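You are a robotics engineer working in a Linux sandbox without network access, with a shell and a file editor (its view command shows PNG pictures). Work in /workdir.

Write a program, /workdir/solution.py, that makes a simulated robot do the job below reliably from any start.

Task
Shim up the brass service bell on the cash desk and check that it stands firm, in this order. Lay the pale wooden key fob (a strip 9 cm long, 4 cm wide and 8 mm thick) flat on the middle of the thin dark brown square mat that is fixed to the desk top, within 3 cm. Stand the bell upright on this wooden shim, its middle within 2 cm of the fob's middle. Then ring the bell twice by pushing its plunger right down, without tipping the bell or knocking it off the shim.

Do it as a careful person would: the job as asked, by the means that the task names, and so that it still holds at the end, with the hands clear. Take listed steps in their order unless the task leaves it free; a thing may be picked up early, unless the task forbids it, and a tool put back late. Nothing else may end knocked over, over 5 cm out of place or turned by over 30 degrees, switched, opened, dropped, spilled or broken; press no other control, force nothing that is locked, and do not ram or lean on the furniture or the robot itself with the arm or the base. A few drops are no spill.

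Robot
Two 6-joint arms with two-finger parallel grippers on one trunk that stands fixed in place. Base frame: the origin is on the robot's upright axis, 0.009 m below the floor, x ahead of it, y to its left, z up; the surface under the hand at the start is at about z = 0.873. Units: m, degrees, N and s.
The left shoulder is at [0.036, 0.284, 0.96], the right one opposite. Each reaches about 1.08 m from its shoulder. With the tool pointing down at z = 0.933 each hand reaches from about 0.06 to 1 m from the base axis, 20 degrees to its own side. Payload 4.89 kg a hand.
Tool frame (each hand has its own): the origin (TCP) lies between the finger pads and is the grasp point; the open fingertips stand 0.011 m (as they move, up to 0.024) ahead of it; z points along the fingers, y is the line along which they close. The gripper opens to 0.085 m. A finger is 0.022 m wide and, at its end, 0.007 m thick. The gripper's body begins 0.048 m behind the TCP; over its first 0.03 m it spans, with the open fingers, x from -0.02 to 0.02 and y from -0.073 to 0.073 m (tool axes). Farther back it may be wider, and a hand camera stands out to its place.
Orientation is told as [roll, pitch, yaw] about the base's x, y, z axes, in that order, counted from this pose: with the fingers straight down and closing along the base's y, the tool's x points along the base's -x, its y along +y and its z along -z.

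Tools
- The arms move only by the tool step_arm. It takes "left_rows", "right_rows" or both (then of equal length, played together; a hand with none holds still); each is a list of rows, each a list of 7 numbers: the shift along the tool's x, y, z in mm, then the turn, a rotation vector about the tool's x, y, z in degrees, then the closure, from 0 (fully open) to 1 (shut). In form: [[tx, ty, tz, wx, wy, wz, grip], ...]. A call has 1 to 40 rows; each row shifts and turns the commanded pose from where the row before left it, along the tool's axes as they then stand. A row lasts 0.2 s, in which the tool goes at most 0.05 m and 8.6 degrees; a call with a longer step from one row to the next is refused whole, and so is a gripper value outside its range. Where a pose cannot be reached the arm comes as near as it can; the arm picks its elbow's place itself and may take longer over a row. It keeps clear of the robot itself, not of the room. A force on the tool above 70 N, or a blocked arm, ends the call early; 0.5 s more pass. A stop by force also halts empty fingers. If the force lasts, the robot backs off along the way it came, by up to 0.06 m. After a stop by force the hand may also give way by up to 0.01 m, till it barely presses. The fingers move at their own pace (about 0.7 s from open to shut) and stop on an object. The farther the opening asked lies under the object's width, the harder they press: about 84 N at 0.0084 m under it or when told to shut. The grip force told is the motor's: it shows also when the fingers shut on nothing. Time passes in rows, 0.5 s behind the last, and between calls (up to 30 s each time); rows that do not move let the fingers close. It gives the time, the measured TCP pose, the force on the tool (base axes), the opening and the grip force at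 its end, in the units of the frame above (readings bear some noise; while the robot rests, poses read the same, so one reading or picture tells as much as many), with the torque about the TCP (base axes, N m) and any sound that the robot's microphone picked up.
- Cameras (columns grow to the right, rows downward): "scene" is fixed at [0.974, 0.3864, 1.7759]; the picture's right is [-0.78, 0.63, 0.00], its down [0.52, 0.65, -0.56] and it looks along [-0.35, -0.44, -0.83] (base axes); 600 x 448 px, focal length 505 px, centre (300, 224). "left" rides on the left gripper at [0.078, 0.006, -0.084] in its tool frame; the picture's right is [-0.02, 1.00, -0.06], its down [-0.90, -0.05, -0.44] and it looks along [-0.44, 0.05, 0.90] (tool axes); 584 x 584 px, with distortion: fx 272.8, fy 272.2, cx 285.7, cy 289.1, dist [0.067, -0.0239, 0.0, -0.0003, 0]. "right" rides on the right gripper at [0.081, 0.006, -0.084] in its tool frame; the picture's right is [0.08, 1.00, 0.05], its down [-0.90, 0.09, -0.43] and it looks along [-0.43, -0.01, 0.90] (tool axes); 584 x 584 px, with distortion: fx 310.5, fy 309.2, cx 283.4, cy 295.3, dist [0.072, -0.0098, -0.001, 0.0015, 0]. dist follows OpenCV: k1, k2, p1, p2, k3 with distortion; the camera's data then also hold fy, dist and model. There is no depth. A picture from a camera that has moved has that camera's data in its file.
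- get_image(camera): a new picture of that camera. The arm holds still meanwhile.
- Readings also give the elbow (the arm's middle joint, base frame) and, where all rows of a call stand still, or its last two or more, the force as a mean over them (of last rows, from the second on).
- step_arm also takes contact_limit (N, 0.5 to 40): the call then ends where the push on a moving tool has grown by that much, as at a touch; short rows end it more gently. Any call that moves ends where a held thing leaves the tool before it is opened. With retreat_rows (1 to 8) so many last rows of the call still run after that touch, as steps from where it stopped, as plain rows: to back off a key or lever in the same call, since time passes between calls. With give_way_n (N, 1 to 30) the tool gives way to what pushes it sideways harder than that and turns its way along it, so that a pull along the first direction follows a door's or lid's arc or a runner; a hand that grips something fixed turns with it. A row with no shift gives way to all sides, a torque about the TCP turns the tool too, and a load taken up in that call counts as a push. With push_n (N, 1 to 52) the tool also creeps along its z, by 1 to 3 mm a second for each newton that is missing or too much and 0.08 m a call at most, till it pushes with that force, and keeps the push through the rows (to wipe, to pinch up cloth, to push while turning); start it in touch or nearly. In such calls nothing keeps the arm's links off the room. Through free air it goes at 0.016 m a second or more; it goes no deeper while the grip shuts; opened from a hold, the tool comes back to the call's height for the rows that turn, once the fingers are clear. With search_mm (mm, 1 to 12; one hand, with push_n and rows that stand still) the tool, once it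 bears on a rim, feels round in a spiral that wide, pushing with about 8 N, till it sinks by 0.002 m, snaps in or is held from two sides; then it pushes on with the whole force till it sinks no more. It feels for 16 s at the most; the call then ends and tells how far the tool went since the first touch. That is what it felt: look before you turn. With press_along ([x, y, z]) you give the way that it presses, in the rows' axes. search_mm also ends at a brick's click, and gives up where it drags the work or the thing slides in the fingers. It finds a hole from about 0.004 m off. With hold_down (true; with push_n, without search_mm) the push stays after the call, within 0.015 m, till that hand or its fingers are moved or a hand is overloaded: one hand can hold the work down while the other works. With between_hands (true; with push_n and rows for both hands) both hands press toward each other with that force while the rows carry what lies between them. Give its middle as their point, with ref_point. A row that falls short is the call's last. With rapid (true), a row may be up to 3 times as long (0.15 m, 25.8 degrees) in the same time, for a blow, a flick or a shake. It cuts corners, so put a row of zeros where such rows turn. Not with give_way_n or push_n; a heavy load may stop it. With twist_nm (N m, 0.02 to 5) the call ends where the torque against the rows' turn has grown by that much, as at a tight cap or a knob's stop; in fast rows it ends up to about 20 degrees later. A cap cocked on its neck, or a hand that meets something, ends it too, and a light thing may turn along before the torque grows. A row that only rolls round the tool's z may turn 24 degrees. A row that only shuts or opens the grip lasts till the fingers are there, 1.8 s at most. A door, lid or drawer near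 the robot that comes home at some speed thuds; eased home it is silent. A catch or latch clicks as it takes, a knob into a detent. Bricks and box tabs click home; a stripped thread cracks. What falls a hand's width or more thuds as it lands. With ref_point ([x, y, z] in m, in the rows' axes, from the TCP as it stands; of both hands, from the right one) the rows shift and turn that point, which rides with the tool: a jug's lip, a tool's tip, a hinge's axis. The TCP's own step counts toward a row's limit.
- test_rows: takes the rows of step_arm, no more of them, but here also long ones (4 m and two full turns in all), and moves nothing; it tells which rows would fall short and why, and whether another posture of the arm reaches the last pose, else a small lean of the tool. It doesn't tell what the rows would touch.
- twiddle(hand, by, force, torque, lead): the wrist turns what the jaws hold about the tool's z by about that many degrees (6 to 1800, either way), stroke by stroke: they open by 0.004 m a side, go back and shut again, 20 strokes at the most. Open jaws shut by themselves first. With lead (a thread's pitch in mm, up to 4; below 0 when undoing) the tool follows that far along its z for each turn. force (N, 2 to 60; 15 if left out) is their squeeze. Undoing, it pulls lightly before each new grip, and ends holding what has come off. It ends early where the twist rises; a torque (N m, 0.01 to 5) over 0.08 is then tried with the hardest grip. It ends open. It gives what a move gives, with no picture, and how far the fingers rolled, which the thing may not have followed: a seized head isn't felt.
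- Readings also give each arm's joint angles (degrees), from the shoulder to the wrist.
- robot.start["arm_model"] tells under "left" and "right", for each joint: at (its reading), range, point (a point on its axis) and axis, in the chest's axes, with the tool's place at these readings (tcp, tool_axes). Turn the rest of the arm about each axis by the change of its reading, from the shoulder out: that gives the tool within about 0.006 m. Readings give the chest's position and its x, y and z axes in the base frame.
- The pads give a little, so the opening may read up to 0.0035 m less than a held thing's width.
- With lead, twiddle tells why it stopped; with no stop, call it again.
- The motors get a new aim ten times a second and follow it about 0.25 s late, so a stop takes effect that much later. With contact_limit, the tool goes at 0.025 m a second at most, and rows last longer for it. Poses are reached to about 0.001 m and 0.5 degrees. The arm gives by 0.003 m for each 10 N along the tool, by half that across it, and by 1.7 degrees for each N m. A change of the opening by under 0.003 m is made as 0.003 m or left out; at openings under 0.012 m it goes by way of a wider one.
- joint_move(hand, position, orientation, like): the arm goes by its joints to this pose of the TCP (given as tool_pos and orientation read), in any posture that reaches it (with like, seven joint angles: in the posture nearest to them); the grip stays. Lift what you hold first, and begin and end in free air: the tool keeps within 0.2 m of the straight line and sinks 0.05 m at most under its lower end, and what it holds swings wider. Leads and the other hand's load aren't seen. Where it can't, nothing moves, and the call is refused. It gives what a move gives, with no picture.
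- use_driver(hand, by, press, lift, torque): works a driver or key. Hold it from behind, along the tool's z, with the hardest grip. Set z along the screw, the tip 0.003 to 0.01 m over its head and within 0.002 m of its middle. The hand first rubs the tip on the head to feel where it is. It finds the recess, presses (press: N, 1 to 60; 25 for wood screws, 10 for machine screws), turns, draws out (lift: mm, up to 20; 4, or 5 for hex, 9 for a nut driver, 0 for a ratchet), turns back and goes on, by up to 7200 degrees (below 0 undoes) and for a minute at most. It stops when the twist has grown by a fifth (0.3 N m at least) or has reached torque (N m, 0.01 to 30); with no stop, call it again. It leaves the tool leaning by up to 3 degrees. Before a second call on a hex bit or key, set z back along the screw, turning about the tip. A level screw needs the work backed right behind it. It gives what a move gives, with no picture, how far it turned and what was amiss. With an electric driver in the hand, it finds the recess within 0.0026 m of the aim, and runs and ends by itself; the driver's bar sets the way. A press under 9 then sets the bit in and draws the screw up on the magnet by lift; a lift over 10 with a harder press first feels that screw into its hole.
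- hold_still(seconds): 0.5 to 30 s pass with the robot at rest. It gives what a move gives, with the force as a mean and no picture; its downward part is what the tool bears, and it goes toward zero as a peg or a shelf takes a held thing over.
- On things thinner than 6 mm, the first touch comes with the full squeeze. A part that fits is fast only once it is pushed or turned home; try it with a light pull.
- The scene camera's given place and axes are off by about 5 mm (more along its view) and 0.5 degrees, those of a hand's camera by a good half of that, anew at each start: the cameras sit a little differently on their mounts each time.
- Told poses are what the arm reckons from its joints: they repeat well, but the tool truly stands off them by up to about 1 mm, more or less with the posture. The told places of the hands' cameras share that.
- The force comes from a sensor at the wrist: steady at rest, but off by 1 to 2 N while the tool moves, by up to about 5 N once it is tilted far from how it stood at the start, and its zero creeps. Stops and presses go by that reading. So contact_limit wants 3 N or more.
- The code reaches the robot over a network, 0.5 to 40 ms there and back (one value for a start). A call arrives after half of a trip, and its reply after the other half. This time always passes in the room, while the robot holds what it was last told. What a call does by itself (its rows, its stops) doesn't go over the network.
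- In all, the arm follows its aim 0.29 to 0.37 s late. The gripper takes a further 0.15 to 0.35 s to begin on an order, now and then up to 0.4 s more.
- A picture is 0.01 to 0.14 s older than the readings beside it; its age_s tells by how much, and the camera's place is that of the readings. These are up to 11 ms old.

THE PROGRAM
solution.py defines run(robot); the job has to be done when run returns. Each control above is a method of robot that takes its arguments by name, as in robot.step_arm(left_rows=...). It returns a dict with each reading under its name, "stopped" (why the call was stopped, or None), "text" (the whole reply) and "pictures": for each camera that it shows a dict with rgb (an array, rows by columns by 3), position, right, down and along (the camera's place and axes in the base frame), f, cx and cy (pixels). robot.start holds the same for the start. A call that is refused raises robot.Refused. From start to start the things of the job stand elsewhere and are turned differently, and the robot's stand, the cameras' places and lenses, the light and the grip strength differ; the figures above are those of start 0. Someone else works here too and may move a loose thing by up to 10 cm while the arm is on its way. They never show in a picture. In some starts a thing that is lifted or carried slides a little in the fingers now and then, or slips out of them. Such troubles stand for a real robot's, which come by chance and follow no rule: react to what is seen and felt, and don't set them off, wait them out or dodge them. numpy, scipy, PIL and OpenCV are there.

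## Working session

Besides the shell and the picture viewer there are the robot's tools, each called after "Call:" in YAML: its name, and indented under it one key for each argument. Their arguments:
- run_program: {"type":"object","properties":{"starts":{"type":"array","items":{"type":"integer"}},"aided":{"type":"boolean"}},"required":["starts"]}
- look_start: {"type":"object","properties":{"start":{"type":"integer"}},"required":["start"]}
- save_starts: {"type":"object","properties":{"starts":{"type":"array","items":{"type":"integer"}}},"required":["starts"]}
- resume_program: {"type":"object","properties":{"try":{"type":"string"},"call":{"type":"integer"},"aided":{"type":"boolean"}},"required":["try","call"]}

Start 0 reads:
time_s: 0.0
left_tool_pos: [0.5233, 0.2005, 1.1949]
left_orientation: [0.0, 0.0, 0.0]
left_force: [0.0, 0.0, 0.0]
left_ft_torque: [0.0, 0.0, 0.0]
left_width: 0.0851
left_finger_force: 0.0
left_joint angles: [10.2, 0.9, 0.0, 81.5, 82.4, 90.0, 10.2]
left_elbow: [0.0651, 0.412, 1.385]
right_tool_pos: [0.547, -0.3628, 1.1536]
right_orientation: [0.0, 0.0, 0.0]
right_force: [0.0, 0.0, 0.0]
right_ft_torque: [0.0, 0.0, 0.0]
right_width: 0.0851
right_finger_force: 0.0
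right_joint angles: [-9.1, -2.7, 0.0, 91.1, 88.3, 90.0, -9.2]
right_elbow: [0.041, -0.41, 1.385]
chest position: [-0.0001, -0.0, 0.96]
chest axes: [[1.0, 0.0, 0.0], [0.0, 1.0, 0.0], [0.0, 0.0, 1.0]]
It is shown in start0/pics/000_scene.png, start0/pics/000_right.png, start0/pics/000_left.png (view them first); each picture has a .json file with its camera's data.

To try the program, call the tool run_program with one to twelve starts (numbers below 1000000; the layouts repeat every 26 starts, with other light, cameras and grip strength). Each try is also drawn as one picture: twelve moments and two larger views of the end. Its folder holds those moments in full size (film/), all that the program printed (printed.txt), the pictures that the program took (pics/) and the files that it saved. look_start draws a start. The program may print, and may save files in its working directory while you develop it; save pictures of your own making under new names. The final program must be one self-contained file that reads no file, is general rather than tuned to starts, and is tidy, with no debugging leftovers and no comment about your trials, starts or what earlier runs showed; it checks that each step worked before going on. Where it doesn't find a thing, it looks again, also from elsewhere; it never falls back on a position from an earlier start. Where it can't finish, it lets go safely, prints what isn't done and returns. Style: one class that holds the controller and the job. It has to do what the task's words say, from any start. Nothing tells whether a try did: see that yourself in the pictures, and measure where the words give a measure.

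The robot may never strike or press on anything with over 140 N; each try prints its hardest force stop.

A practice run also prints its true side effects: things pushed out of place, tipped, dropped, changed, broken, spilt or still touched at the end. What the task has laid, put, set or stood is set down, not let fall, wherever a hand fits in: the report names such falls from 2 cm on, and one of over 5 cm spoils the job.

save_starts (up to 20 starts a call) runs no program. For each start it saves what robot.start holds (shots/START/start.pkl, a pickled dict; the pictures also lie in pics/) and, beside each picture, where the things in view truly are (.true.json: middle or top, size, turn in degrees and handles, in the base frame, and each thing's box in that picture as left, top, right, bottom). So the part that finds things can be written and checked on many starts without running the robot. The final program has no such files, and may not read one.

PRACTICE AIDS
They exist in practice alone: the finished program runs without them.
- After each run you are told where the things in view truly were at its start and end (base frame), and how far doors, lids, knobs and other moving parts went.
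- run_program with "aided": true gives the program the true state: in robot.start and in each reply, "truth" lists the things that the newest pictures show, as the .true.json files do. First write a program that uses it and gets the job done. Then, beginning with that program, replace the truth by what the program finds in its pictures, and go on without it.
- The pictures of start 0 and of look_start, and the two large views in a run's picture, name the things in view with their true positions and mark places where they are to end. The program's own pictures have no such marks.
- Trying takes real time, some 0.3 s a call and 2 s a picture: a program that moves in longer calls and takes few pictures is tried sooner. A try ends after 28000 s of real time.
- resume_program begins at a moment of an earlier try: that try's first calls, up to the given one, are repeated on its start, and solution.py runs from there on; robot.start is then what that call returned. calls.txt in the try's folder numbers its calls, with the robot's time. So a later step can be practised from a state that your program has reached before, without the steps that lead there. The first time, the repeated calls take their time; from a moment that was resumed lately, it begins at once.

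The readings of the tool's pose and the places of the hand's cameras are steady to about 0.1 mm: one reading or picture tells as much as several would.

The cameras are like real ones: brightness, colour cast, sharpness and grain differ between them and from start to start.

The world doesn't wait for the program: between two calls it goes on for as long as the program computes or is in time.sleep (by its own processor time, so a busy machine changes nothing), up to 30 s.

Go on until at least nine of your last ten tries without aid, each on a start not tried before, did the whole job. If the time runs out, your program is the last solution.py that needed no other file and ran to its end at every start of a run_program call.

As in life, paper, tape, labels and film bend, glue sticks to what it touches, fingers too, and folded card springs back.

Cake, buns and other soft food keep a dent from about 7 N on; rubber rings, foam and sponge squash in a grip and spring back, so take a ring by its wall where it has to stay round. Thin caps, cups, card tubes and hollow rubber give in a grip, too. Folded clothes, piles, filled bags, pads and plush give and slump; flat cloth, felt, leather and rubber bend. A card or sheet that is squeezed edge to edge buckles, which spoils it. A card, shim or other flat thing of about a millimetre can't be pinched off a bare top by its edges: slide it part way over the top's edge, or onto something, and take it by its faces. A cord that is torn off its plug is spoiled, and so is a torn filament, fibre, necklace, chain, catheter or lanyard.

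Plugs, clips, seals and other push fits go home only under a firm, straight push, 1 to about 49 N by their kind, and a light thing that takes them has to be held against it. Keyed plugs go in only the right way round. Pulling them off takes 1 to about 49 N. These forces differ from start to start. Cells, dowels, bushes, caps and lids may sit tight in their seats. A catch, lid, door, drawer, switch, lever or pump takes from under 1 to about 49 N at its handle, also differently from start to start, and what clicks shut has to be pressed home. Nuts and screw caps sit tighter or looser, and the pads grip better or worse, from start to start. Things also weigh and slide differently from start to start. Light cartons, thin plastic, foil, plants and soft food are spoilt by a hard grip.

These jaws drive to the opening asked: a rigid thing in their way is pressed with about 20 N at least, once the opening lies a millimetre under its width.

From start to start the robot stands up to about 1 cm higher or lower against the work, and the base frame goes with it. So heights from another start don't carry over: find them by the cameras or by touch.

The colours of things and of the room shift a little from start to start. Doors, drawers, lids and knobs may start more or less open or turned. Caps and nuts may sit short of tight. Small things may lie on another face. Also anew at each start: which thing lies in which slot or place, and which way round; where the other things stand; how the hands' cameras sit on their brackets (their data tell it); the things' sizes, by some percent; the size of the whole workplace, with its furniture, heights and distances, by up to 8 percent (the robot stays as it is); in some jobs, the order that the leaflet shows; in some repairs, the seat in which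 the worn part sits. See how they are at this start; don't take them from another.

```bash
cd /workdir; ls -laR . | head -50; cat start0/pics/*.json; nproc; python3 -V
```

```text
.:
total 16
drwxr-xr-x  4 agent agent 4096 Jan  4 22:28 .
drwxr-xr-x 22 root  root  4096 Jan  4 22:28 ..
drwxr-xr-x  2 agent agent 4096 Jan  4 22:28 pics
drwxr-xr-x  3 agent agent 4096 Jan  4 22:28 start0

./pics:
total 8
drwxr-xr-x 2 agent agent 4096 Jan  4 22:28 .
drwxr-xr-x 4 agent agent 4096 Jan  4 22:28 ..

./start0:
total 12
drwxr-xr-x 3 agent agent 4096 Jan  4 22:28 .
drwxr-xr-x 4 agent agent 4096 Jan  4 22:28 ..
drwxr-xr-x 2 agent agent 4096 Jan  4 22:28 pics

./start0/pics:
total 1368
drwxr-xr-x 2 agent agent   4096 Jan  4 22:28 .
drwxr-xr-x 3 agent agent   4096 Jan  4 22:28 ..
-rw-r--r-- 1 agent agent    273 Jan  1  1970 000_left.json
-rw-r--r-- 1 agent agent 526115 Jan  1  1970 000_left.png
-rw-r--r-- 1 agent agent    277 Jan  1  1970 000_right.json
-rw-r--r-- 1 agent agent 421275 Jan  1  1970 000_right.png
-rw-r--r-- 1 agent agent    196 Jan  1  1970 000_scene.json
-rw-r--r-- 1 agent agent 428202 Jan  1  1970 000_scene.png
{"position": [0.4451, 0.2065, 1.2786], "right": [0.0244, 0.9978, 0.0615], "down": [0.8989, -0.0488, 0.4353], "along": [0.4375, 0.0448, -0.8982], "f": 272.8, "cx": 285.7, "cy": 289.1, "fy": 272.2, "dist": [0.067, -0.0239, 0.0, -0.0003, 0], "model": "radial", "age_s": 0.039}{"position": [0.4659, -0.3562, 1.2364], "right": [-0.0795, 0.9956, -0.0502], "down": [0.8994, 0.0933, 0.427], "along": [0.4299, -0.0111, -0.9028], "f": 310.5, "cx": 283.4, "cy": 295.3, "fy": 309.2, "dist": [0.072, -0.0098, -0.001, 0.0015, 0], "model": "radial", "age_s": 0.019}{"position": [0.974, 0.3864, 1.7759], "right": [-0.7802, 0.6255, 0.0], "down": [0.5172, 0.645, -0.5626], "along": [-0.3519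, -0.4389, -0.8268], "f": 504.9, "cx": 300.0, "cy": 224.0, "age_s": 0.105}2
Python 3.13.15
```

View /workdir/start0/pics/000_scene.png

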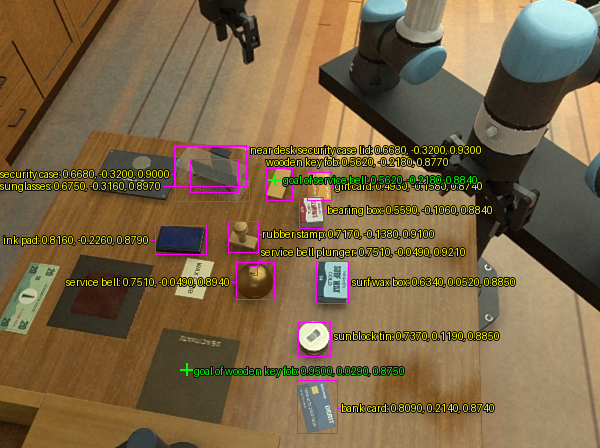

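View /workdir/start0/pics/000_right.png

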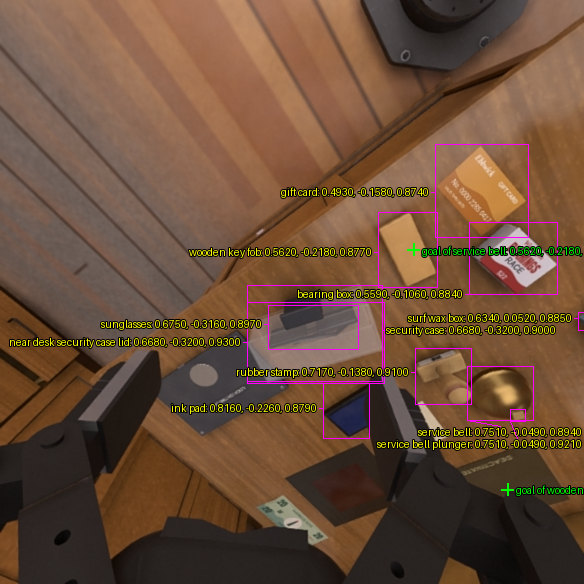

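View /workdir/start0/pics/000_left.png

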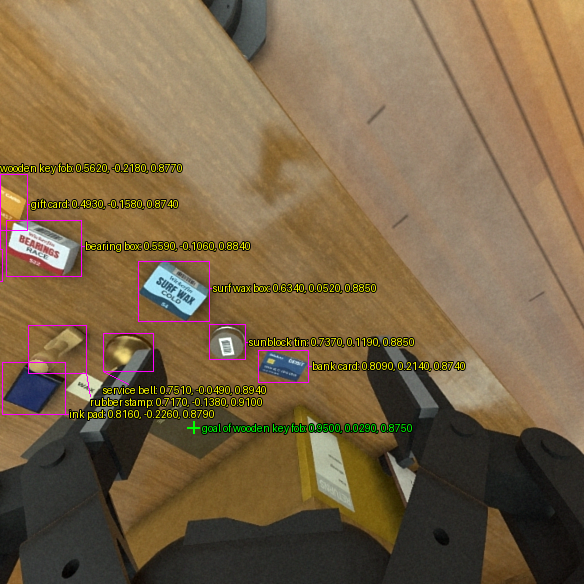

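Call:
save_starts:
  starts: [0,1,2,3,4,5,6,7,8,9,10,11,12,13,14,15]

```text
shots/0: start.pkl, pics/000_scene.true.json, pics/000_right.true.json, pics/000_left.true.json
shots/1: start.pkl, pics/000_scene.true.json, pics/000_right.true.json, pics/000_left.true.json
shots/2: start.pkl, 
shots/3: start.pkl, pics/000_scene.true.json, pics/000_right.true.json, pics/000_left.true.json
shots/4: start.pkl, pics/000_scene.true.json, pics/000_right.true.json, pics/000_left.true.json
shots/5: start.pkl, pics/000_scene.true.json, pics/000_right.true.json, pics/000_left.true.json
shots/6: start.pkl, pics/000_scene.true.json, pics/000_right.true.json, pics/000_left.true.json
shots/7: start.pkl, pics/000_scene.true.json, pics/000_right.true.json, pics/000_left.true.json
shots/8: start.pkl, pics/000_scene.true.json, pics/000_right.true.json, pics/000_left.true.json
shots/9: start.pkl, pics/000_scene.true.json, pics/000_right.true.json, pics/000_left.true.json
shots/10: start.pkl, pics/000_scene.true.json, pics/000_right.true.json, pics/000_left.true.json
shots/11: start.pkl, pics/000_scene.true.json, pics/000_right.true.json, pics/000_left.true.json
shots/12: start.pkl, pics/000_scene.true.json, pics/000_right.true.json, pics/000_left.true.json
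shots/13: start.pkl, pics/000_scene.true.json, pics/000_right.true.json, pics/000_left.true.json
shots/14: start.pkl, pics/000_scene.true.json, pics/000_right.true.json, pics/000_left.true.json
shots/15: start.pkl, pics/000_scene.true.json, pics/000_right.true.json, pics/000_left.true.json
```

```bash
cd /workdir; ls -R shots/0; cat shots/0/pics/*scene*.true.json
```

```text
shots/0:
pics
start.pkl

shots/0/pics:
000_left.json
000_left.png
000_left.true.json
000_right.json
000_right.png
000_right.true.json
000_scene.json
000_scene.png
000_scene.true.json
{"time_s": 0.0, "things": [{"name": "wooden key fob", "centre": [0.562, -0.218, 0.877], "size": [0.085, 0.038, 0.008], "yaw": 36.0, "tilt": 0, "foot_top_z": [0.873, 0.881], "box": [266, 168, 292, 200]}, {"name": "label deactivator pad", "top": [0.95, 0.029, 0.875], "size": [0.142, 0.142], "yaw": -48.0}, {"name": "service bell", "centre": [0.751, -0.049, 0.894], "size": [0.076, 0.076, 0.042], "yaw": -60.0, "tilt": 0, "foot_top_z": [0.873, 0.915], "box": [236, 262, 274, 299]}, {"name": "service bell plunger", "centre": [0.751, -0.049, 0.921], "handles": [[0.751, -0.049, 0.924]], "moves": "slides", "axis": [0.0, 0.0, -1.0], "now": -0.0, "shut_open": [0.0, 0.003], "box": [249, 266, 257, 275]}, {"name": "near desk security case lid", "centre": [0.668, -0.32, 0.93], "handles": [[0.631, -0.338, 0.932]], "moves": "turns", "axis": [-0.45, 0.89, 0.0], "pivot": [0.703, -0.302, 0.93], "now": -0.0, "shut_open": [0.0, 105.0], "box": [174, 145, 246, 186]}, {"name": "security case", "centre": [0.668, -0.32, 0.9], "size": [0.151, 0.077, 0.055], "yaw": -63.0, "tilt": 0, "foot_top_z": [0.873, 0.928], "box": [175, 146, 249, 201]}, {"name": "sunglasses", "centre": [0.675, -0.316, 0.897], "size": [0.116, 0.025, 0.039], "yaw": -63.0, "tilt":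 0, "foot_top_z": [0.877, 0.916], "box": [190, 159, 238, 192]}, {"name": "gift card", "centre": [0.493, -0.158, 0.874], "size": [0.081, 0.051, 0.001], "yaw": 53.0, "tilt": 0, "foot_top_z": [0.873, 0.874], "box": [307, 172, 331, 200]}, {"name": "surf wax box", "centre": [0.634, 0.052, 0.885], "size": [0.08, 0.058, 0.024], "yaw": 47.0, "tilt": 0, "foot_top_z": [0.873, 0.897], "box": [316, 261, 348, 303]}, {"name": "bearing box", "centre": [0.559, -0.106, 0.884], "size": [0.066, 0.047, 0.023], "yaw": 56.0, "tilt": 0, "foot_top_z": [0.873, 0.896], "box": [299, 197, 323, 228]}, {"name": "rubber stamp", "centre": [0.717, -0.138, 0.91], "size": [0.059, 0.03, 0.074], "yaw": -56.0, "tilt": 0, "foot_top_z": [0.873, 0.947], "handles": [[0.717, -0.138, 0.931]], "box": [228, 221, 258, 252]}, {"name": "sunblock tin", "centre": [0.737, 0.119, 0.885], "size": [0.06, 0.06, 0.023], "yaw": -176.0, "tilt": 180, "foot_top_z": [0.873, 0.896], "box": [298, 322, 330, 356]}, {"name": "ink pad", "centre": [0.816, -0.226, 0.879], "size": [0.096, 0.061, 0.012], "yaw": -42.0, "tilt": 0, "foot_top_z": [0.873, 0.886], "box": [155, 225, 206, 254]}, {"name": "bank card", "centre": [0.809, 0.214, 0.874], "size": [0.081, 0.051, 0.001], "yaw": 65.0, "tilt": 0, "foot_top_z": [0.873, 0.874], "box": [297, 380, 337, 433]}]}
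```

```bash
cd /workdir; ls -R shots/2; mkdir -p dev; cat > dev/mont.py <<'E'
import pickle,sys,numpy as np
from PIL import Image, ImageDraw
def mont(ims,cols,name,labels=None):
    h=max(i.shape[0] for i in ims);w=max(i.shape[1] for i in ims)
    rows=(len(ims)+cols-1)//cols
    M=Image.new('RGB',(w*cols,h*rows))
    d=ImageDraw.Draw(M)
    for k,i in enumerate(ims):
        M.paste(Image.fromarray(i),(k%cols*w,k//cols*h))
        if labels: d.text((k%cols*w+4,k//cols*h+4),str(labels[k]),fill=(0,255,255))
    M.save(name)
if __name__=='__main__':
    for a in range(0,16,6):
        ss=[s for s in range(a,min(a+6,16))]
        mont([pickle.load(open(f'shots/{s}/start.pkl','rb'))['pictures']['scene']['rgb'] for s in ss],3,f'dev/m{a}.png',ss)
E
python3 dev/mont.py; python3 - <<'E'
import pickle,json,os
s=pickle.load(open('/workdir/shots/0/start.pkl','rb'))
for k,v in s.items():
    if k!='pictures': print(k,v)
print({k:v for k,v in s['pictures']['left'].items() if k!='rgb'})
for i in range(16):
    s=pickle.load(open(f'/workdir/shots/{i}/start.pkl','rb'))
    print(i,s['left_tool_pos'],s['right_tool_pos'],s['pictures']['scene']['position'],s['pictures']['scene']['f'])
    f=f'/workdir/shots/{i}/pics/000_scene.true.json'
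    if not os.path.exists(f): continue
    T=json.load(open(f))['things']
    for t in T:
        if t['name'] in('wooden key fob','label deactivator pad','service bell'): print('   ',t['name'],t.get('centre',t.get('top')),t['size'],t['yaw'],t.get('tilt'))
    print('    ',[t['name'] for t in T][4:])
E
```

```text
shots/2:
pics
start.pkl

shots/2/pics:
000_left.json
000_left.png
000_right.json
000_right.png
000_scene.json
000_scene.png
stopped None
text time_s: 0.0
left_tool_pos: [0.5233, 0.2005, 1.1949]
left_orientation: [0.0, 0.0, 0.0]
left_force: [0.0, 0.0, 0.0]
left_ft_torque: [0.0, 0.0, 0.0]
left_width: 0.0851
left_finger_force: 0.0
left_joint angles: [10.2, 0.9, 0.0, 81.5, 82.4, 90.0, 10.2]
left_elbow: [0.0651, 0.412, 1.385]
right_tool_pos: [0.547, -0.3628, 1.1536]
right_orientation: [0.0, 0.0, 0.0]
right_force: [0.0, 0.0, 0.0]
right_ft_torque: [0.0, 0.0, 0.0]
right_width: 0.0851
right_finger_force: 0.0
right_joint angles: [-9.1, -2.7, 0.0, 91.1, 88.3, 90.0, -9.2]
right_elbow: [0.041, -0.41, 1.385]
chest position: [-0.0001, -0.0, 0.96]
chest axes: [[1.0, 0.0, 0.0], [0.0, 1.0, 0.0], [0.0, 0.0, 1.0]]
time_s 0.0
left_tool_pos [0.5233, 0.2005, 1.1949]
left_orientation [0.0, 0.0, 0.0]
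left_force [0.0, 0.0, 0.0]
left_ft_torque [0.0, 0.0, 0.0]
left_width 0.0851
left_finger_force 0.0
left_joint angles [10.2, 0.9, 0.0, 81.5, 82.4, 90.0, 10.2]
left_elbow [0.0651, 0.412, 1.385]
right_tool_pos [0.547, -0.3628, 1.1536]
right_orientation [0.0, 0.0, 0.0]
right_force [0.0, 0.0, 0.0]
right_ft_torque [0.0, 0.0, 0.0]
right_width 0.0851
right_finger_force 0.0
right_joint angles [-9.1, -2.7, 0.0, 91.1, 88.3, 90.0, -9.2]
right_elbow [0.041, -0.41, 1.385]
chest position [-0.0001, -0.0, 0.96]
chest axes [[1.0, 0.0, 0.0], [0.0, 1.0, 0.0], [0.0, 0.0, 1.0]]
arm_model {'left': {'at': [10.2, 0.86, 0.0, 81.52, 82.37, 90.03, 10.21], 'range': [[-170.0, 170.0], [-95.0, 112.0], [0.0, 0.0], [2.0, 164.0], [-66.0, 273.0], [-170.0, 170.0], [-175.0, 175.0]], 'point': [[0.06, 0.42, 0.0], [0.0356, 0.2842, 0.0], [0.0356, 0.2842, 0.0], [0.065, 0.412, 0.425], [0.4474, 0.3431, 0.4769], [0.4249, 0.2182, 0.4769], [0.5233, 0.2005, 0.3769]], 'axis': [[0.0, 0.0, -1.0], [0.1772, 0.9842, 0.0], [0.0, 0.0, 0.0], [0.1772, 0.9842, 0.0], [-0.1772, -0.9842, 0.0], [0.9842, -0.1772, -0.0002], [0.0001, -0.0005, 1.0]], 'slides': [False, False, False, False, False, False, False], 'tcp': [0.5233, 0.2006, 0.2349], 'tool_axes': [[-1.0, -0.0001, 0.0001], [-0.0001, 1.0, 0.0005], [-0.0001, 0.0005, -1.0]]}, 'right': {'at': [-9.14, -2.69, 0.0, 91.08, 88.34, 90.02, -9.18], 'range': [[-170.0, 170.0], [-95.0, 112.0], [0.0, 0.0], [2.0, 164.0], [-66.0, 273.0], [-170.0, 170.0], [-175.0, 175.0]], 'point': [[0.06, -0.42, 0.0], [0.0819, -0.2838, 0.0], [0.0819, -0.2838, 0.0], [0.0414, -0.4099, 0.4245], [0.4283, -0.4721, 0.4356], [0.4484, -0.3468, 0.4356], [0.5471, -0.3627, 0.3355]], 'axis': [[0.0, 0.0, 1.0], [0.1588, 0.9873, 0.0], [0.0, 0.0, 0.0], [0.1588, 0.9873, 0.0], [-0.1588, -0.9873, 0.0], [-0.9873, 0.1588, 0.0007], [-0.0008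, -0.0003, -1.0]], 'slides': [False, False, False, False, False, False, False], 'tcp': [0.547, -0.3627, 0.1935], 'tool_axes': [[-1.0, -0.0007, 0.0008], [-0.0007, 1.0, -0.0003], [-0.0008, -0.0003, -1.0]]}}
{'position': array([0.4451, 0.2065, 1.2786]), 'right': array([0.0244, 0.9978, 0.0615]), 'down': array([ 0.8989, -0.0488,  0.4353]), 'along': array([ 0.4375,  0.0448, -0.8982]), 'f': 272.8, 'cx': 285.7, 'cy': 289.1, 'fy': 272.2, 'dist': array([ 0.067 , -0.0239,  0.    , -0.0003,  0.    ]), 'model': 'radial', 'age_s': 0.039}
0 [0.5233, 0.2005, 1.1949] [0.547, -0.3628, 1.1536] [0.974  0.3864 1.7759] 504.9
    wooden key fob [0.562, -0.218, 0.877] [0.085, 0.038, 0.008] 36.0 0
    label deactivator pad [0.95, 0.029, 0.875] [0.142, 0.142] -48.0 None
    service bell [0.751, -0.049, 0.894] [0.076, 0.076, 0.042] -60.0 0
     ['near desk security case lid', 'security case', 'sunglasses', 'gift card', 'surf wax box', 'bearing box', 'rubber stamp', 'sunblock tin', 'ink pad', 'bank card']
1 [0.4506, 0.1474, 1.1944] [0.4406, -0.1758, 1.2501] [0.7648 0.563  1.816 ] 572.2
    wooden key fob [0.491, -0.019, 0.936] [0.092, 0.041, 0.008] -8.0 0
    label deactivator pad [0.977, -0.08, 0.934] [0.154, 0.154] -89.0 None
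    service bell [0.769, 0.0, 0.955] [0.082, 0.082, 0.045] -98.0 0
     ['near desk security case lid', 'bearing box', 'gift card', 'sunglasses', 'security case', 'surf wax box', 'rubber stamp', 'ink pad', 'sunblock tin']
2 [0.5209, 0.2064, 1.2113] [0.5507, -0.2715, 1.1965] [ 1.1325 -0.2666  1.8703] 400.7
3 [0.5313, 0.1781, 1.1669] [0.4979, -0.2571, 1.1195] [ 1.6075 -0.4005  1.7502] 615.4
    wooden key fob [0.582, -0.211, 0.862] [0.084, 0.037, 0.007] 42.0 0
    label deactivator pad [0.971, 0.018, 0.86] [0.14, 0.14] -50.0 None
    service bell [0.791, -0.066, 0.879] [0.074, 0.074, 0.041] -31.0 0
     ['near desk security case lid', 'sunglasses', 'security case', 'rubber stamp', 'bearing box', 'gift card', 'surf wax box', 'sunblock tin', 'ink pad', 'bank card']
4 [0.5427, 0.3324, 1.2154] [0.5944, -0.1936, 1.1159] [ 1.3297 -0.1006  1.599 ] 489.5
    wooden key fob [0.571, -0.118, 0.88] [0.087, 0.039, 0.008] 42.0 0
    label deactivator pad [0.936, 0.177, 0.878] [0.145, 0.145] -42.0 None
    service bell [0.744, 0.076, 0.897] [0.077, 0.077, 0.042] -27.0 0
     ['near desk security case lid', 'sunglasses', 'security case', 'rubber stamp', 'ink pad', 'bearing box', 'gift card', 'surf wax box', 'sunblock tin', 'loyalty card', 'bank card']
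5 [0.4875, 0.2769, 1.1358] [0.4663, -0.0854, 1.1502] [ 1.0792 -0.5415  1.4951] 541.7
    wooden key fob [0.592, -0.07, 0.883] [0.086, 0.038, 0.008] 64.0 0
    label deactivator pad [0.937, 0.245, 0.881] [0.143, 0.143] -38.0 None
    service bell [0.755, 0.135, 0.9] [0.077, 0.077, 0.042] -38.0 0
     ['gift card', 'bearing box', 'surf wax box', 'near desk security case lid', 'rubber stamp', 'sunblock tin', 'sunglasses', 'security case', 'bank card', 'ink pad']
6 [0.5208, 0.2074, 1.1483] [0.5267, -0.1917, 1.18] [1.0229 0.412  1.7353] 443.7
    wooden key fob [0.524, -0.1, 0.858] [0.085, 0.038, 0.008] 47.0 0
    label deactivator pad [0.915, 0.157, 0.856] [0.142, 0.142] -47.0 None
    service bell [0.72, 0.077, 0.875] [0.075, 0.075, 0.042] -43.0 0
     ['near desk security case lid', 'surf wax box', 'sunblock tin', 'sunglasses', 'security case', 'bearing box', 'rubber stamp', 'gift card', 'bank card', 'ink pad']
7 [0.5195, 0.2104, 1.1984] [0.5236, -0.3267, 1.1194] [0.9769 0.4907 1.7871] 588.9
    wooden key fob [0.637, -0.203, 0.877] [0.085, 0.038, 0.008] 55.0 0
    label deactivator pad [1.041, 0.037, 0.875] [0.142, 0.142] -50.0 None
    service bell [0.863, -0.033, 0.894] [0.076, 0.076, 0.042] -61.0 0
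     ['near desk security case lid', 'security case', 'sunglasses', 'rubber stamp', 'gift card', 'bearing box', 'ink pad', 'surf wax box', 'sunblock tin']
8 [0.5726, 0.1989, 1.1507] [0.5126, -0.2253, 1.1478] [1.1071 0.3254 1.7741] 419.7
    wooden key fob [0.619, -0.171, 0.874] [0.085, 0.038, 0.008] 44.0 0
    label deactivator pad [0.986, 0.124, 0.872] [0.142, 0.142] -43.0 None
    service bell [0.815, 0.029, 0.891] [0.076, 0.076, 0.042] -47.0 0
     ['near desk security case lid', 'sunblock tin', 'surf wax box', 'sunglasses', 'security case', 'gift card', 'bearing box', 'bank card', 'rubber stamp', 'ink pad']
9 [0.4334, 0.1909, 1.2422] [0.5063, -0.2409, 1.2012] [1.0432 0.6471 1.5485] 555.1
    wooden key fob [0.5, 0.067, 0.949] [0.094, 0.042, 0.008] -16.0 0
    label deactivator pad [0.983, -0.047, 0.947] [0.156, 0.156] -94.0 None
    service bell [0.788, 0.037, 0.968] [0.083, 0.083, 0.046] -82.0 0
     ['near desk security case lid', 'sunglasses', 'security case', 'gift card', 'ink pad', 'rubber stamp', 'bearing box', 'surf wax box', 'loyalty card']
10 [0.5303, 0.1813, 1.1904] [0.5264, -0.1921, 1.1839] [ 1.085  -0.3591  1.8361] 445.6
    wooden key fob [0.487, -0.004, 0.939] [0.093, 0.041, 0.008] -12.0 0
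    label deactivator pad [0.982, -0.06, 0.937] [0.154, 0.154] -87.0 None
    service bell [0.787, 0.001, 0.958] [0.082, 0.082, 0.045] -85.0 0
     ['near desk security case lid', 'sunglasses', 'security case', 'bearing box', 'ink pad', 'gift card', 'surf wax box', 'rubber stamp', 'loyalty card', 'sunblock tin']
11 [0.4811, 0.288, 1.2234] [0.5502, -0.1049, 1.1403] [ 1.0825 -0.4159  1.6271] 567.8
    wooden key fob [0.556, -0.079, 0.888] [0.088, 0.039, 0.008] 61.0 0
    label deactivator pad [0.904, 0.222, 0.886] [0.146, 0.146] -40.0 None
    service bell [0.736, 0.115, 0.905] [0.078, 0.078, 0.043] -39.0 0
     ['near desk security case lid', 'sunglasses', 'security case', 'gift card', 'bearing box', 'rubber stamp', 'ink pad', 'surf wax box', 'sunblock tin', 'loyalty card', 'bank card']
12 [0.5179, 0.2142, 1.1959] [0.5938, -0.4015, 1.1881] [ 1.3448 -0.34    1.5551] 488.5
    wooden key fob [0.569, -0.238, 0.887] [0.087, 0.039, 0.008] 58.0 0
    label deactivator pad [0.969, 0.027, 0.885] [0.145, 0.145] -47.0 None
    service bell [0.792, -0.053, 0.904] [0.078, 0.078, 0.043] -66.0 0
     ['near desk security case lid', 'sunglasses', 'security case', 'surf wax box', 'sunblock tin', 'rubber stamp', 'ink pad', 'bank card', 'bearing box', 'gift card']
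13 [0.3646, 0.1331, 1.2873] [0.3488, -0.17, 1.2998] [ 0.9954 -0.634   1.762 ] 530.8
    wooden key fob [0.515, -0.006, 0.977] [0.096, 0.043, 0.009] 11.0 0
    label deactivator pad [1.036, -0.052, 0.974] [0.161, 0.161] -86.0 None
    service bell [0.816, 0.015, 0.996] [0.086, 0.086, 0.047] -66.0 0
     ['near desk security case lid', 'sunglasses', 'security case', 'gift card', 'bearing box', 'rubber stamp', 'ink pad']
14 [0.5339, 0.1693, 1.15] [0.5752, -0.2497, 1.1459] [1.2774 0.2827 1.6424] 518.7
    wooden key fob [0.561, -0.167, 0.896] [0.087, 0.039, 0.008] 62.0 0
    label deactivator pad [0.951, 0.094, 0.895] [0.146, 0.146] -46.0 None
    service bell [0.778, 0.006, 0.914] [0.078, 0.078, 0.043] -49.0 0
     ['near desk security case lid', 'sunglasses', 'security case', 'surf wax box', 'rubber stamp', 'bearing box', 'ink pad', 'sunblock tin', 'gift card', 'bank card', 'loyalty card']
15 [0.4741, 0.2991, 1.1865] [0.5295, -0.1847, 1.1883] [0.8013 0.6243 1.7659] 607.2
    wooden key fob [0.539, -0.079, 0.877] [0.087, 0.038, 0.008] 43.0 0
    label deactivator pad [0.921, 0.185, 0.875] [0.144, 0.144] -46.0 None
    service bell [0.742, 0.087, 0.894] [0.077, 0.077, 0.042] -32.0 0
     ['near desk security case lid', 'sunglasses', 'security case', 'rubber stamp', 'sunblock tin', 'surf wax box', 'bearing box', 'gift card', 'ink pad', 'bank card']
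```

View /workdir/dev/m0.png

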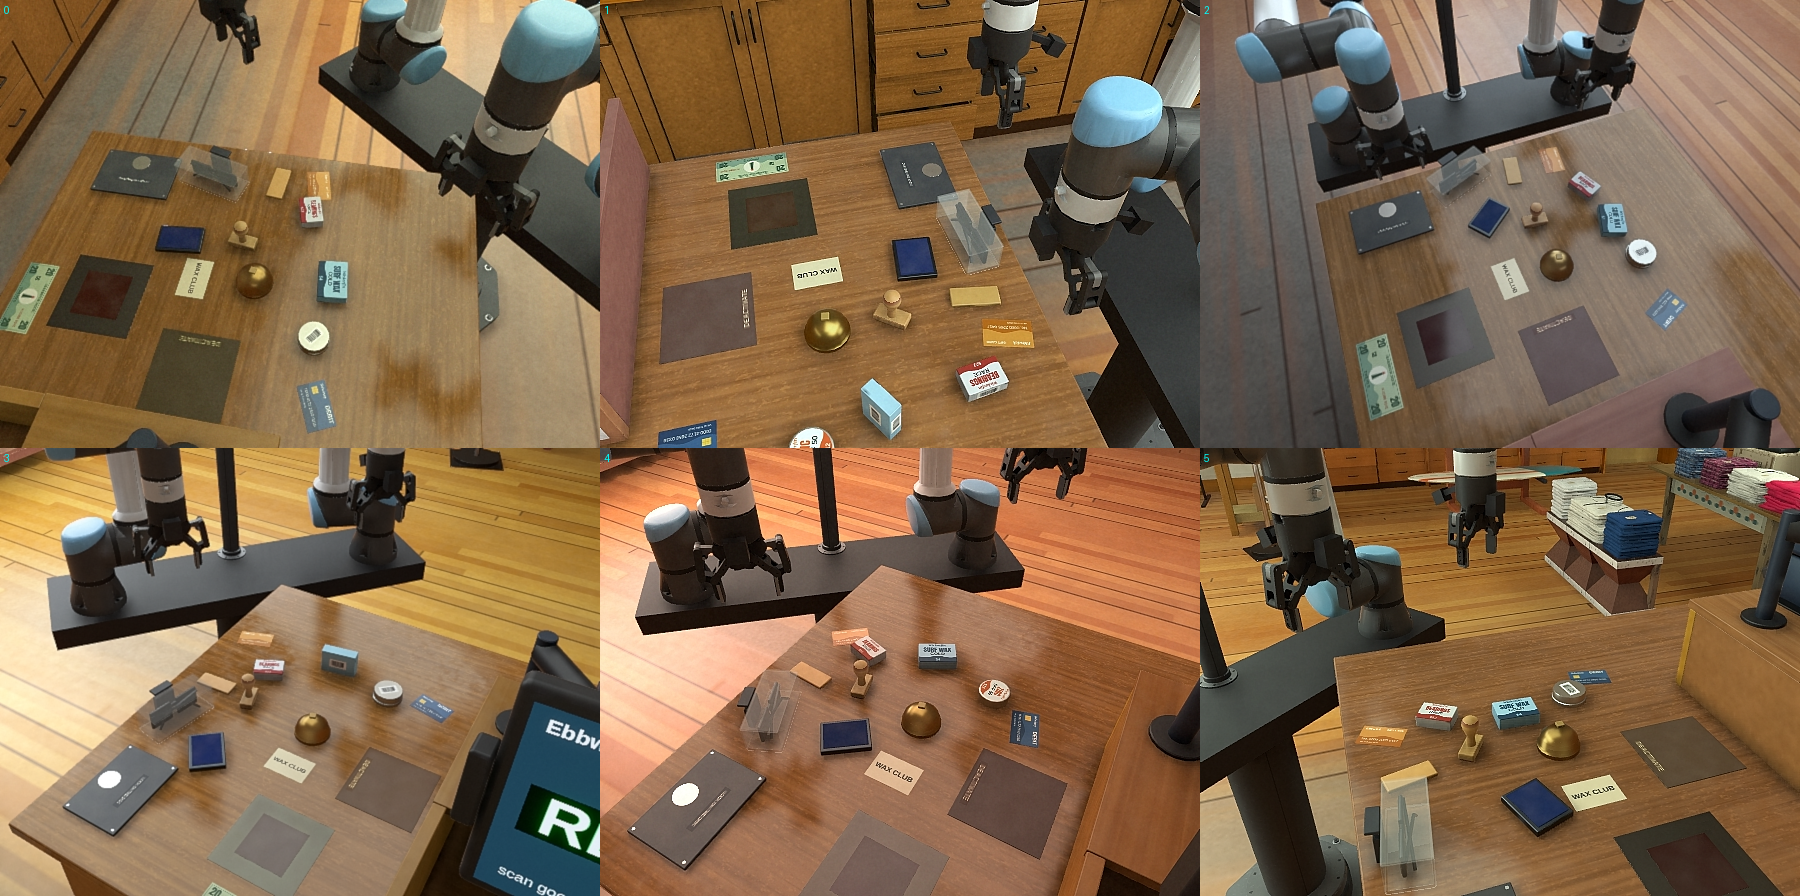

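View /workdir/dev/m6.png

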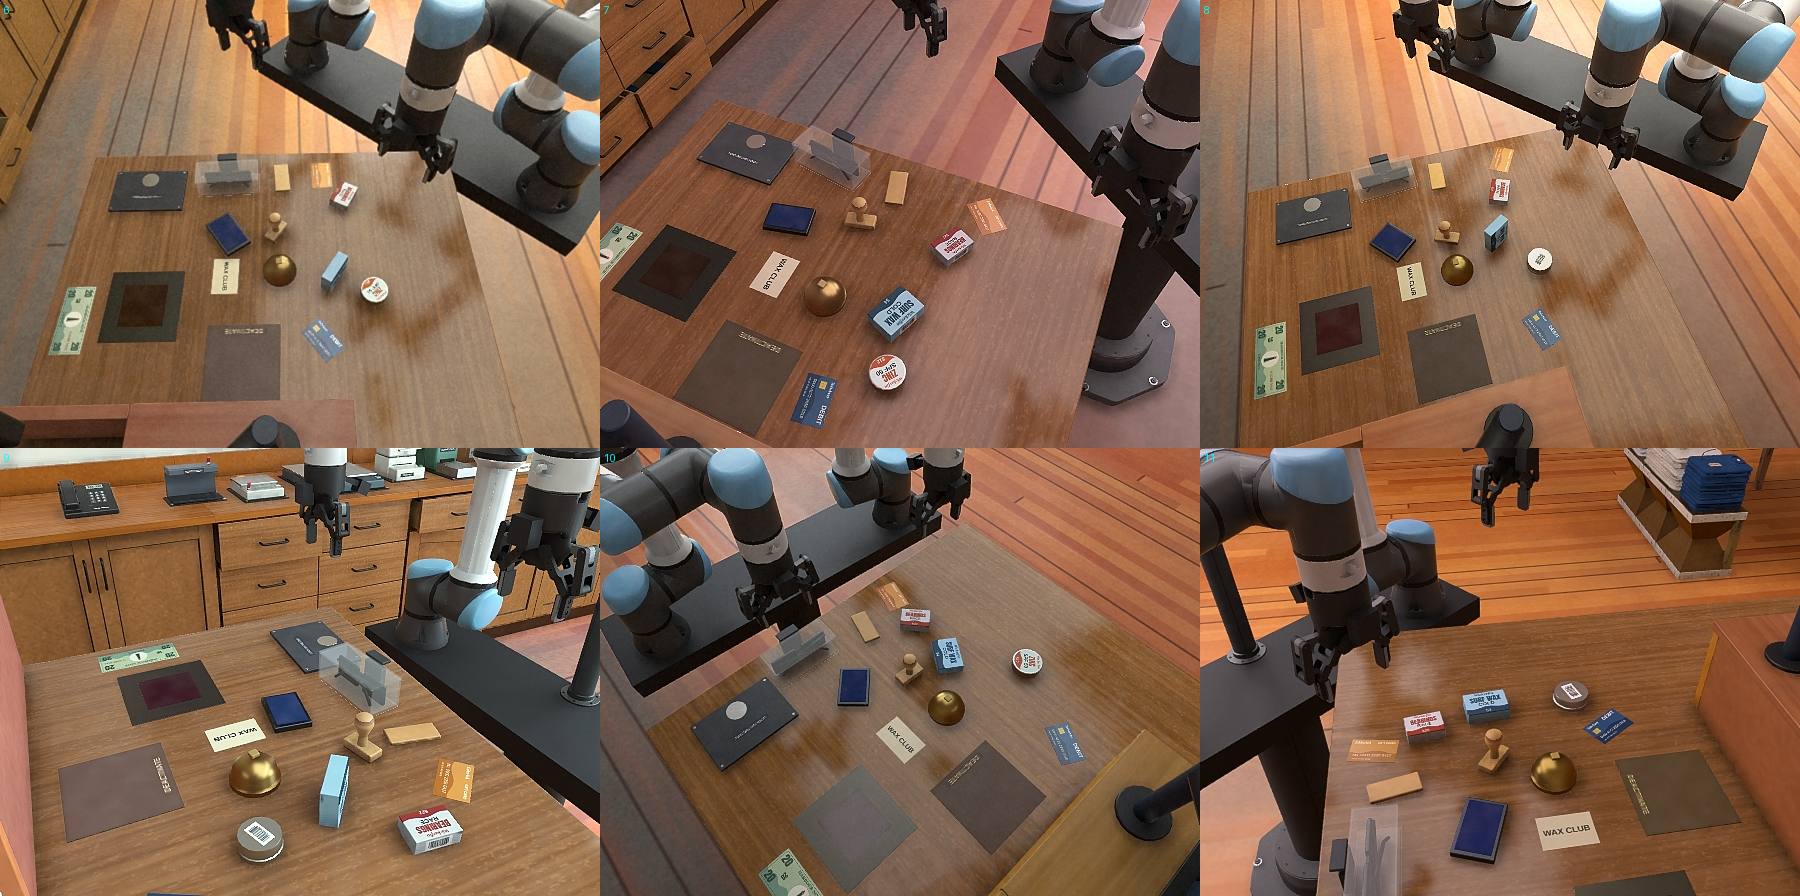

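View /workdir/dev/m12.png

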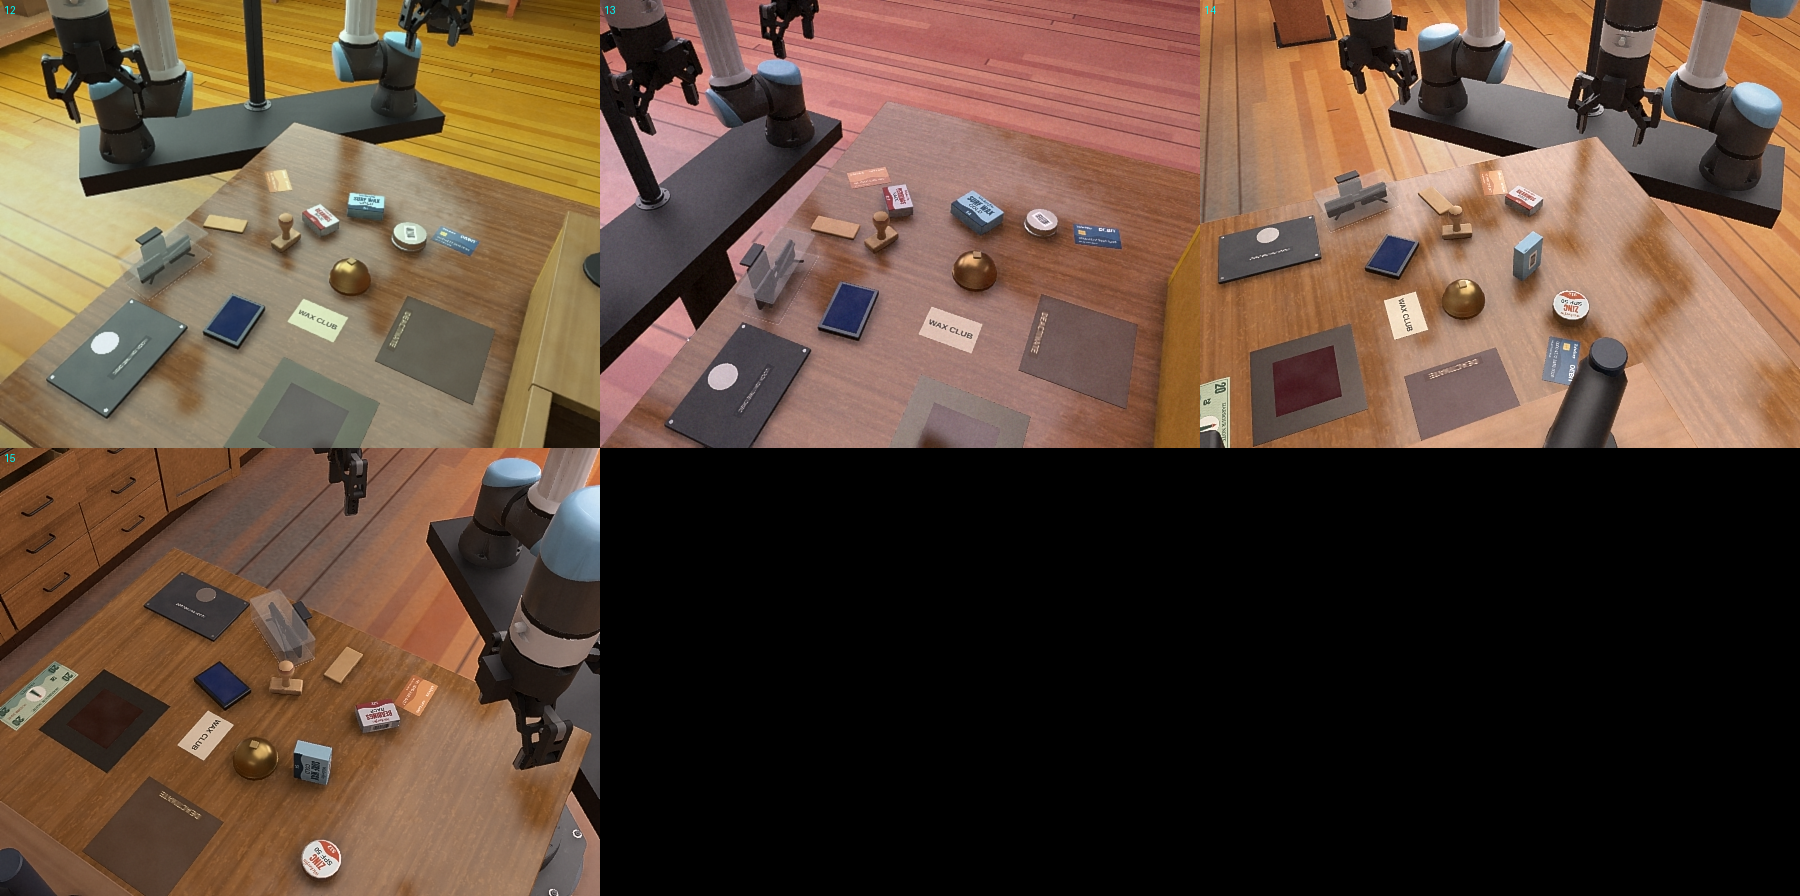

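```bash
cd /workdir; python3 - <<'E'
import pickle,json,os,sys,numpy as np,cv2
sys.path.insert(0,'dev')
from mont import mont
ims=[];lab=[]
for i in [1,5,7,9,11,12,13,3]:
  for cam in ['scene','right','left']:
    s=pickle.load(open(f'/workdir/shots/{i}/start.pkl','rb'))
    T=json.load(open(f'/workdir/shots/{i}/pics/000_{cam}.true.json'))['things']
    for t in T:
        if t['name']=='service bell':
            b=t['box'];c=((b[0]+b[2])/2,(b[1]+b[3])/2)
            im=cv2.getRectSubPix(s['pictures'][cam]['rgb'],(80,80),c)
            ims.append(cv2.resize(im,None,fx=3.5,fy=3.5,interpolation=cv2.INTER_CUBIC));lab.append(f'{i}{cam}')
mont(ims,6,'dev/bells.png',lab)
for i in range(16):
    f=f'/workdir/shots/{i}/pics/000_scene.true.json'
    if not os.path.exists(f): continue
    s=pickle.load(open(f'/workdir/shots/{i}/start.pkl','rb'))
    T={t['name']:t for t in json.load(open(f))['things']}
    m=np.array(T['label deactivator pad']['top']);b=T['service bell'];p=T.get('service bell plunger')
    print(i,s['chest position'],s['arm_model']['left']['point'][0],'L',round(np.hypot(m[0]-.06,m[1]-.42),3),'R',round(np.hypot(m[0]-.06,m[1]+.42),3),m[2],b['size'],b['foot_top_z'],p['centre'][2],p['handles'][0][2],p['shut_open'])
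E
```

```text
Traceback (most recent call last):
  File "<stdin>", line 11, in <module>
KeyError: 'box'
```

View /workdir/dev/bells.png

```text
The path /workdir/dev/bells.png does not exist. Please provide a valid path.
```

```bash
cd /workdir; python3 - <<'E'
import pickle,json,os,sys,numpy as np,cv2
sys.path.insert(0,'dev')
from mont import mont
ims=[];lab=[]
for i in [1,5,7,9,11,12,13,3]:
  for cam in ['scene','right','left']:
    s=pickle.load(open(f'/workdir/shots/{i}/start.pkl','rb'))
    T=json.load(open(f'/workdir/shots/{i}/pics/000_{cam}.true.json'))['things']
    for t in T:
        if t['name']=='service bell' and 'box' in t:
            b=t['box'];c=((b[0]+b[2])/2,(b[1]+b[3])/2)
            im=cv2.getRectSubPix(s['pictures'][cam]['rgb'],(80,80),c)
            ims.append(cv2.resize(im,None,fx=3.5,fy=3.5,interpolation=cv2.INTER_CUBIC));lab.append(f'{i}{cam}')
mont(ims,6,'dev/bells.png',lab)
for i in range(16):
    f=f'/workdir/shots/{i}/pics/000_scene.true.json'
    if not os.path.exists(f): continue
    s=pickle.load(open(f'/workdir/shots/{i}/start.pkl','rb'))
    T={t['name']:t for t in json.load(open(f))['things']}
    m=np.array(T['label deactivator pad']['top']);b=T['service bell'];p=T.get('service bell plunger')
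    print(i,s['chest position'],s['arm_model']['left']['point'][0],'L',round(np.hypot(m[0]-.06,m[1]-.42),3),'R',round(np.hypot(m[0]-.06,m[1]+.42),3),m[2],b['size'],b['foot_top_z'],p['centre'][2],p['handles'][0][2],p['shut_open'])
E
```

```text
0 [-0.0001, -0.0, 0.96] [0.06, 0.42, 0.0] L 0.972 R 0.997 0.875 [0.076, 0.076, 0.042] [0.873, 0.915] 0.921 0.924 [0.0, 0.003]
1 [0.0001, -0.0001, 0.9599] [0.06, 0.42, 0.0] L 1.044 R 0.978 0.934 [0.082, 0.082, 0.045] [0.932, 0.977] 0.984 0.987 [0.0, 0.003]
3 [-0.0, 0.0, 0.96] [0.06, 0.42, 0.0] L 0.996 R 1.011 0.86 [0.074, 0.074, 0.041] [0.858, 0.899] 0.906 0.908 [0.0, 0.003]
4 [0.0, 0.0, 0.96] [0.06, 0.42, 0.0] L 0.909 R 1.06 0.878 [0.077, 0.077, 0.042] [0.876, 0.919] 0.925 0.928 [0.0, 0.003]
5 [-0.0, -0.0001, 0.96] [0.06, 0.42, 0.0] L 0.894 R 1.101 0.881 [0.077, 0.077, 0.042] [0.879, 0.921] 0.928 0.931 [0.0, 0.003]
6 [-0.0, -0.0, 0.96] [0.06, 0.42, 0.0] L 0.895 R 1.031 0.856 [0.075, 0.075, 0.042] [0.854, 0.895] 0.902 0.905 [0.0, 0.003]
7 [0.0, 0.0, 0.9601] [0.06, 0.42, 0.0] L 1.053 R 1.082 0.875 [0.076, 0.076, 0.042] [0.873, 0.915] 0.921 0.924 [0.0, 0.003]
8 [-0.0001, -0.0001, 0.9601] [0.06, 0.42, 0.0] L 0.972 R 1.074 0.872 [0.076, 0.076, 0.042] [0.871, 0.912] 0.919 0.922 [0.0, 0.003]
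9 [0.0, -0.0001, 0.9601] [0.06, 0.42, 0.0] L 1.034 R 0.996 0.947 [0.083, 0.083, 0.046] [0.945, 0.991] 0.998 1.001 [0.0, 0.003]
10 [-0.0002, 0.0, 0.9601] [0.06, 0.42, 0.0] L 1.039 R 0.99 0.937 [0.082, 0.082, 0.045] [0.935, 0.98] 0.988 0.991 [0.0, 0.003]
11 [-0.0003, -0.0, 0.9599] [0.06, 0.42, 0.0] L 0.867 R 1.06 0.886 [0.078, 0.078, 0.043] [0.884, 0.927] 0.933 0.936 [0.0, 0.003]
12 [0.0002, -0.0, 0.96] [0.06, 0.42, 0.0] L 0.99 R 1.013 0.885 [0.078, 0.078, 0.043] [0.883, 0.925] 0.932 0.935 [0.0, 0.003]
13 [0.0001, 0.0, 0.9601] [0.06, 0.42, 0.0] L 1.084 R 1.043 0.974 [0.086, 0.086, 0.047] [0.972, 1.019] 1.027 1.03 [0.0, 0.003]
14 [0.0, -0.0001, 0.9599] [0.06, 0.42, 0.0] L 0.949 R 1.029 0.895 [0.078, 0.078, 0.043] [0.893, 0.935] 0.942 0.945 [0.0, 0.003]
15 [-0.0002, 0.0, 0.96] [0.06, 0.42, 0.0] L 0.892 R 1.052 0.875 [0.077, 0.077, 0.042] [0.873, 0.915] 0.922 0.925 [0.0, 0.003]
```

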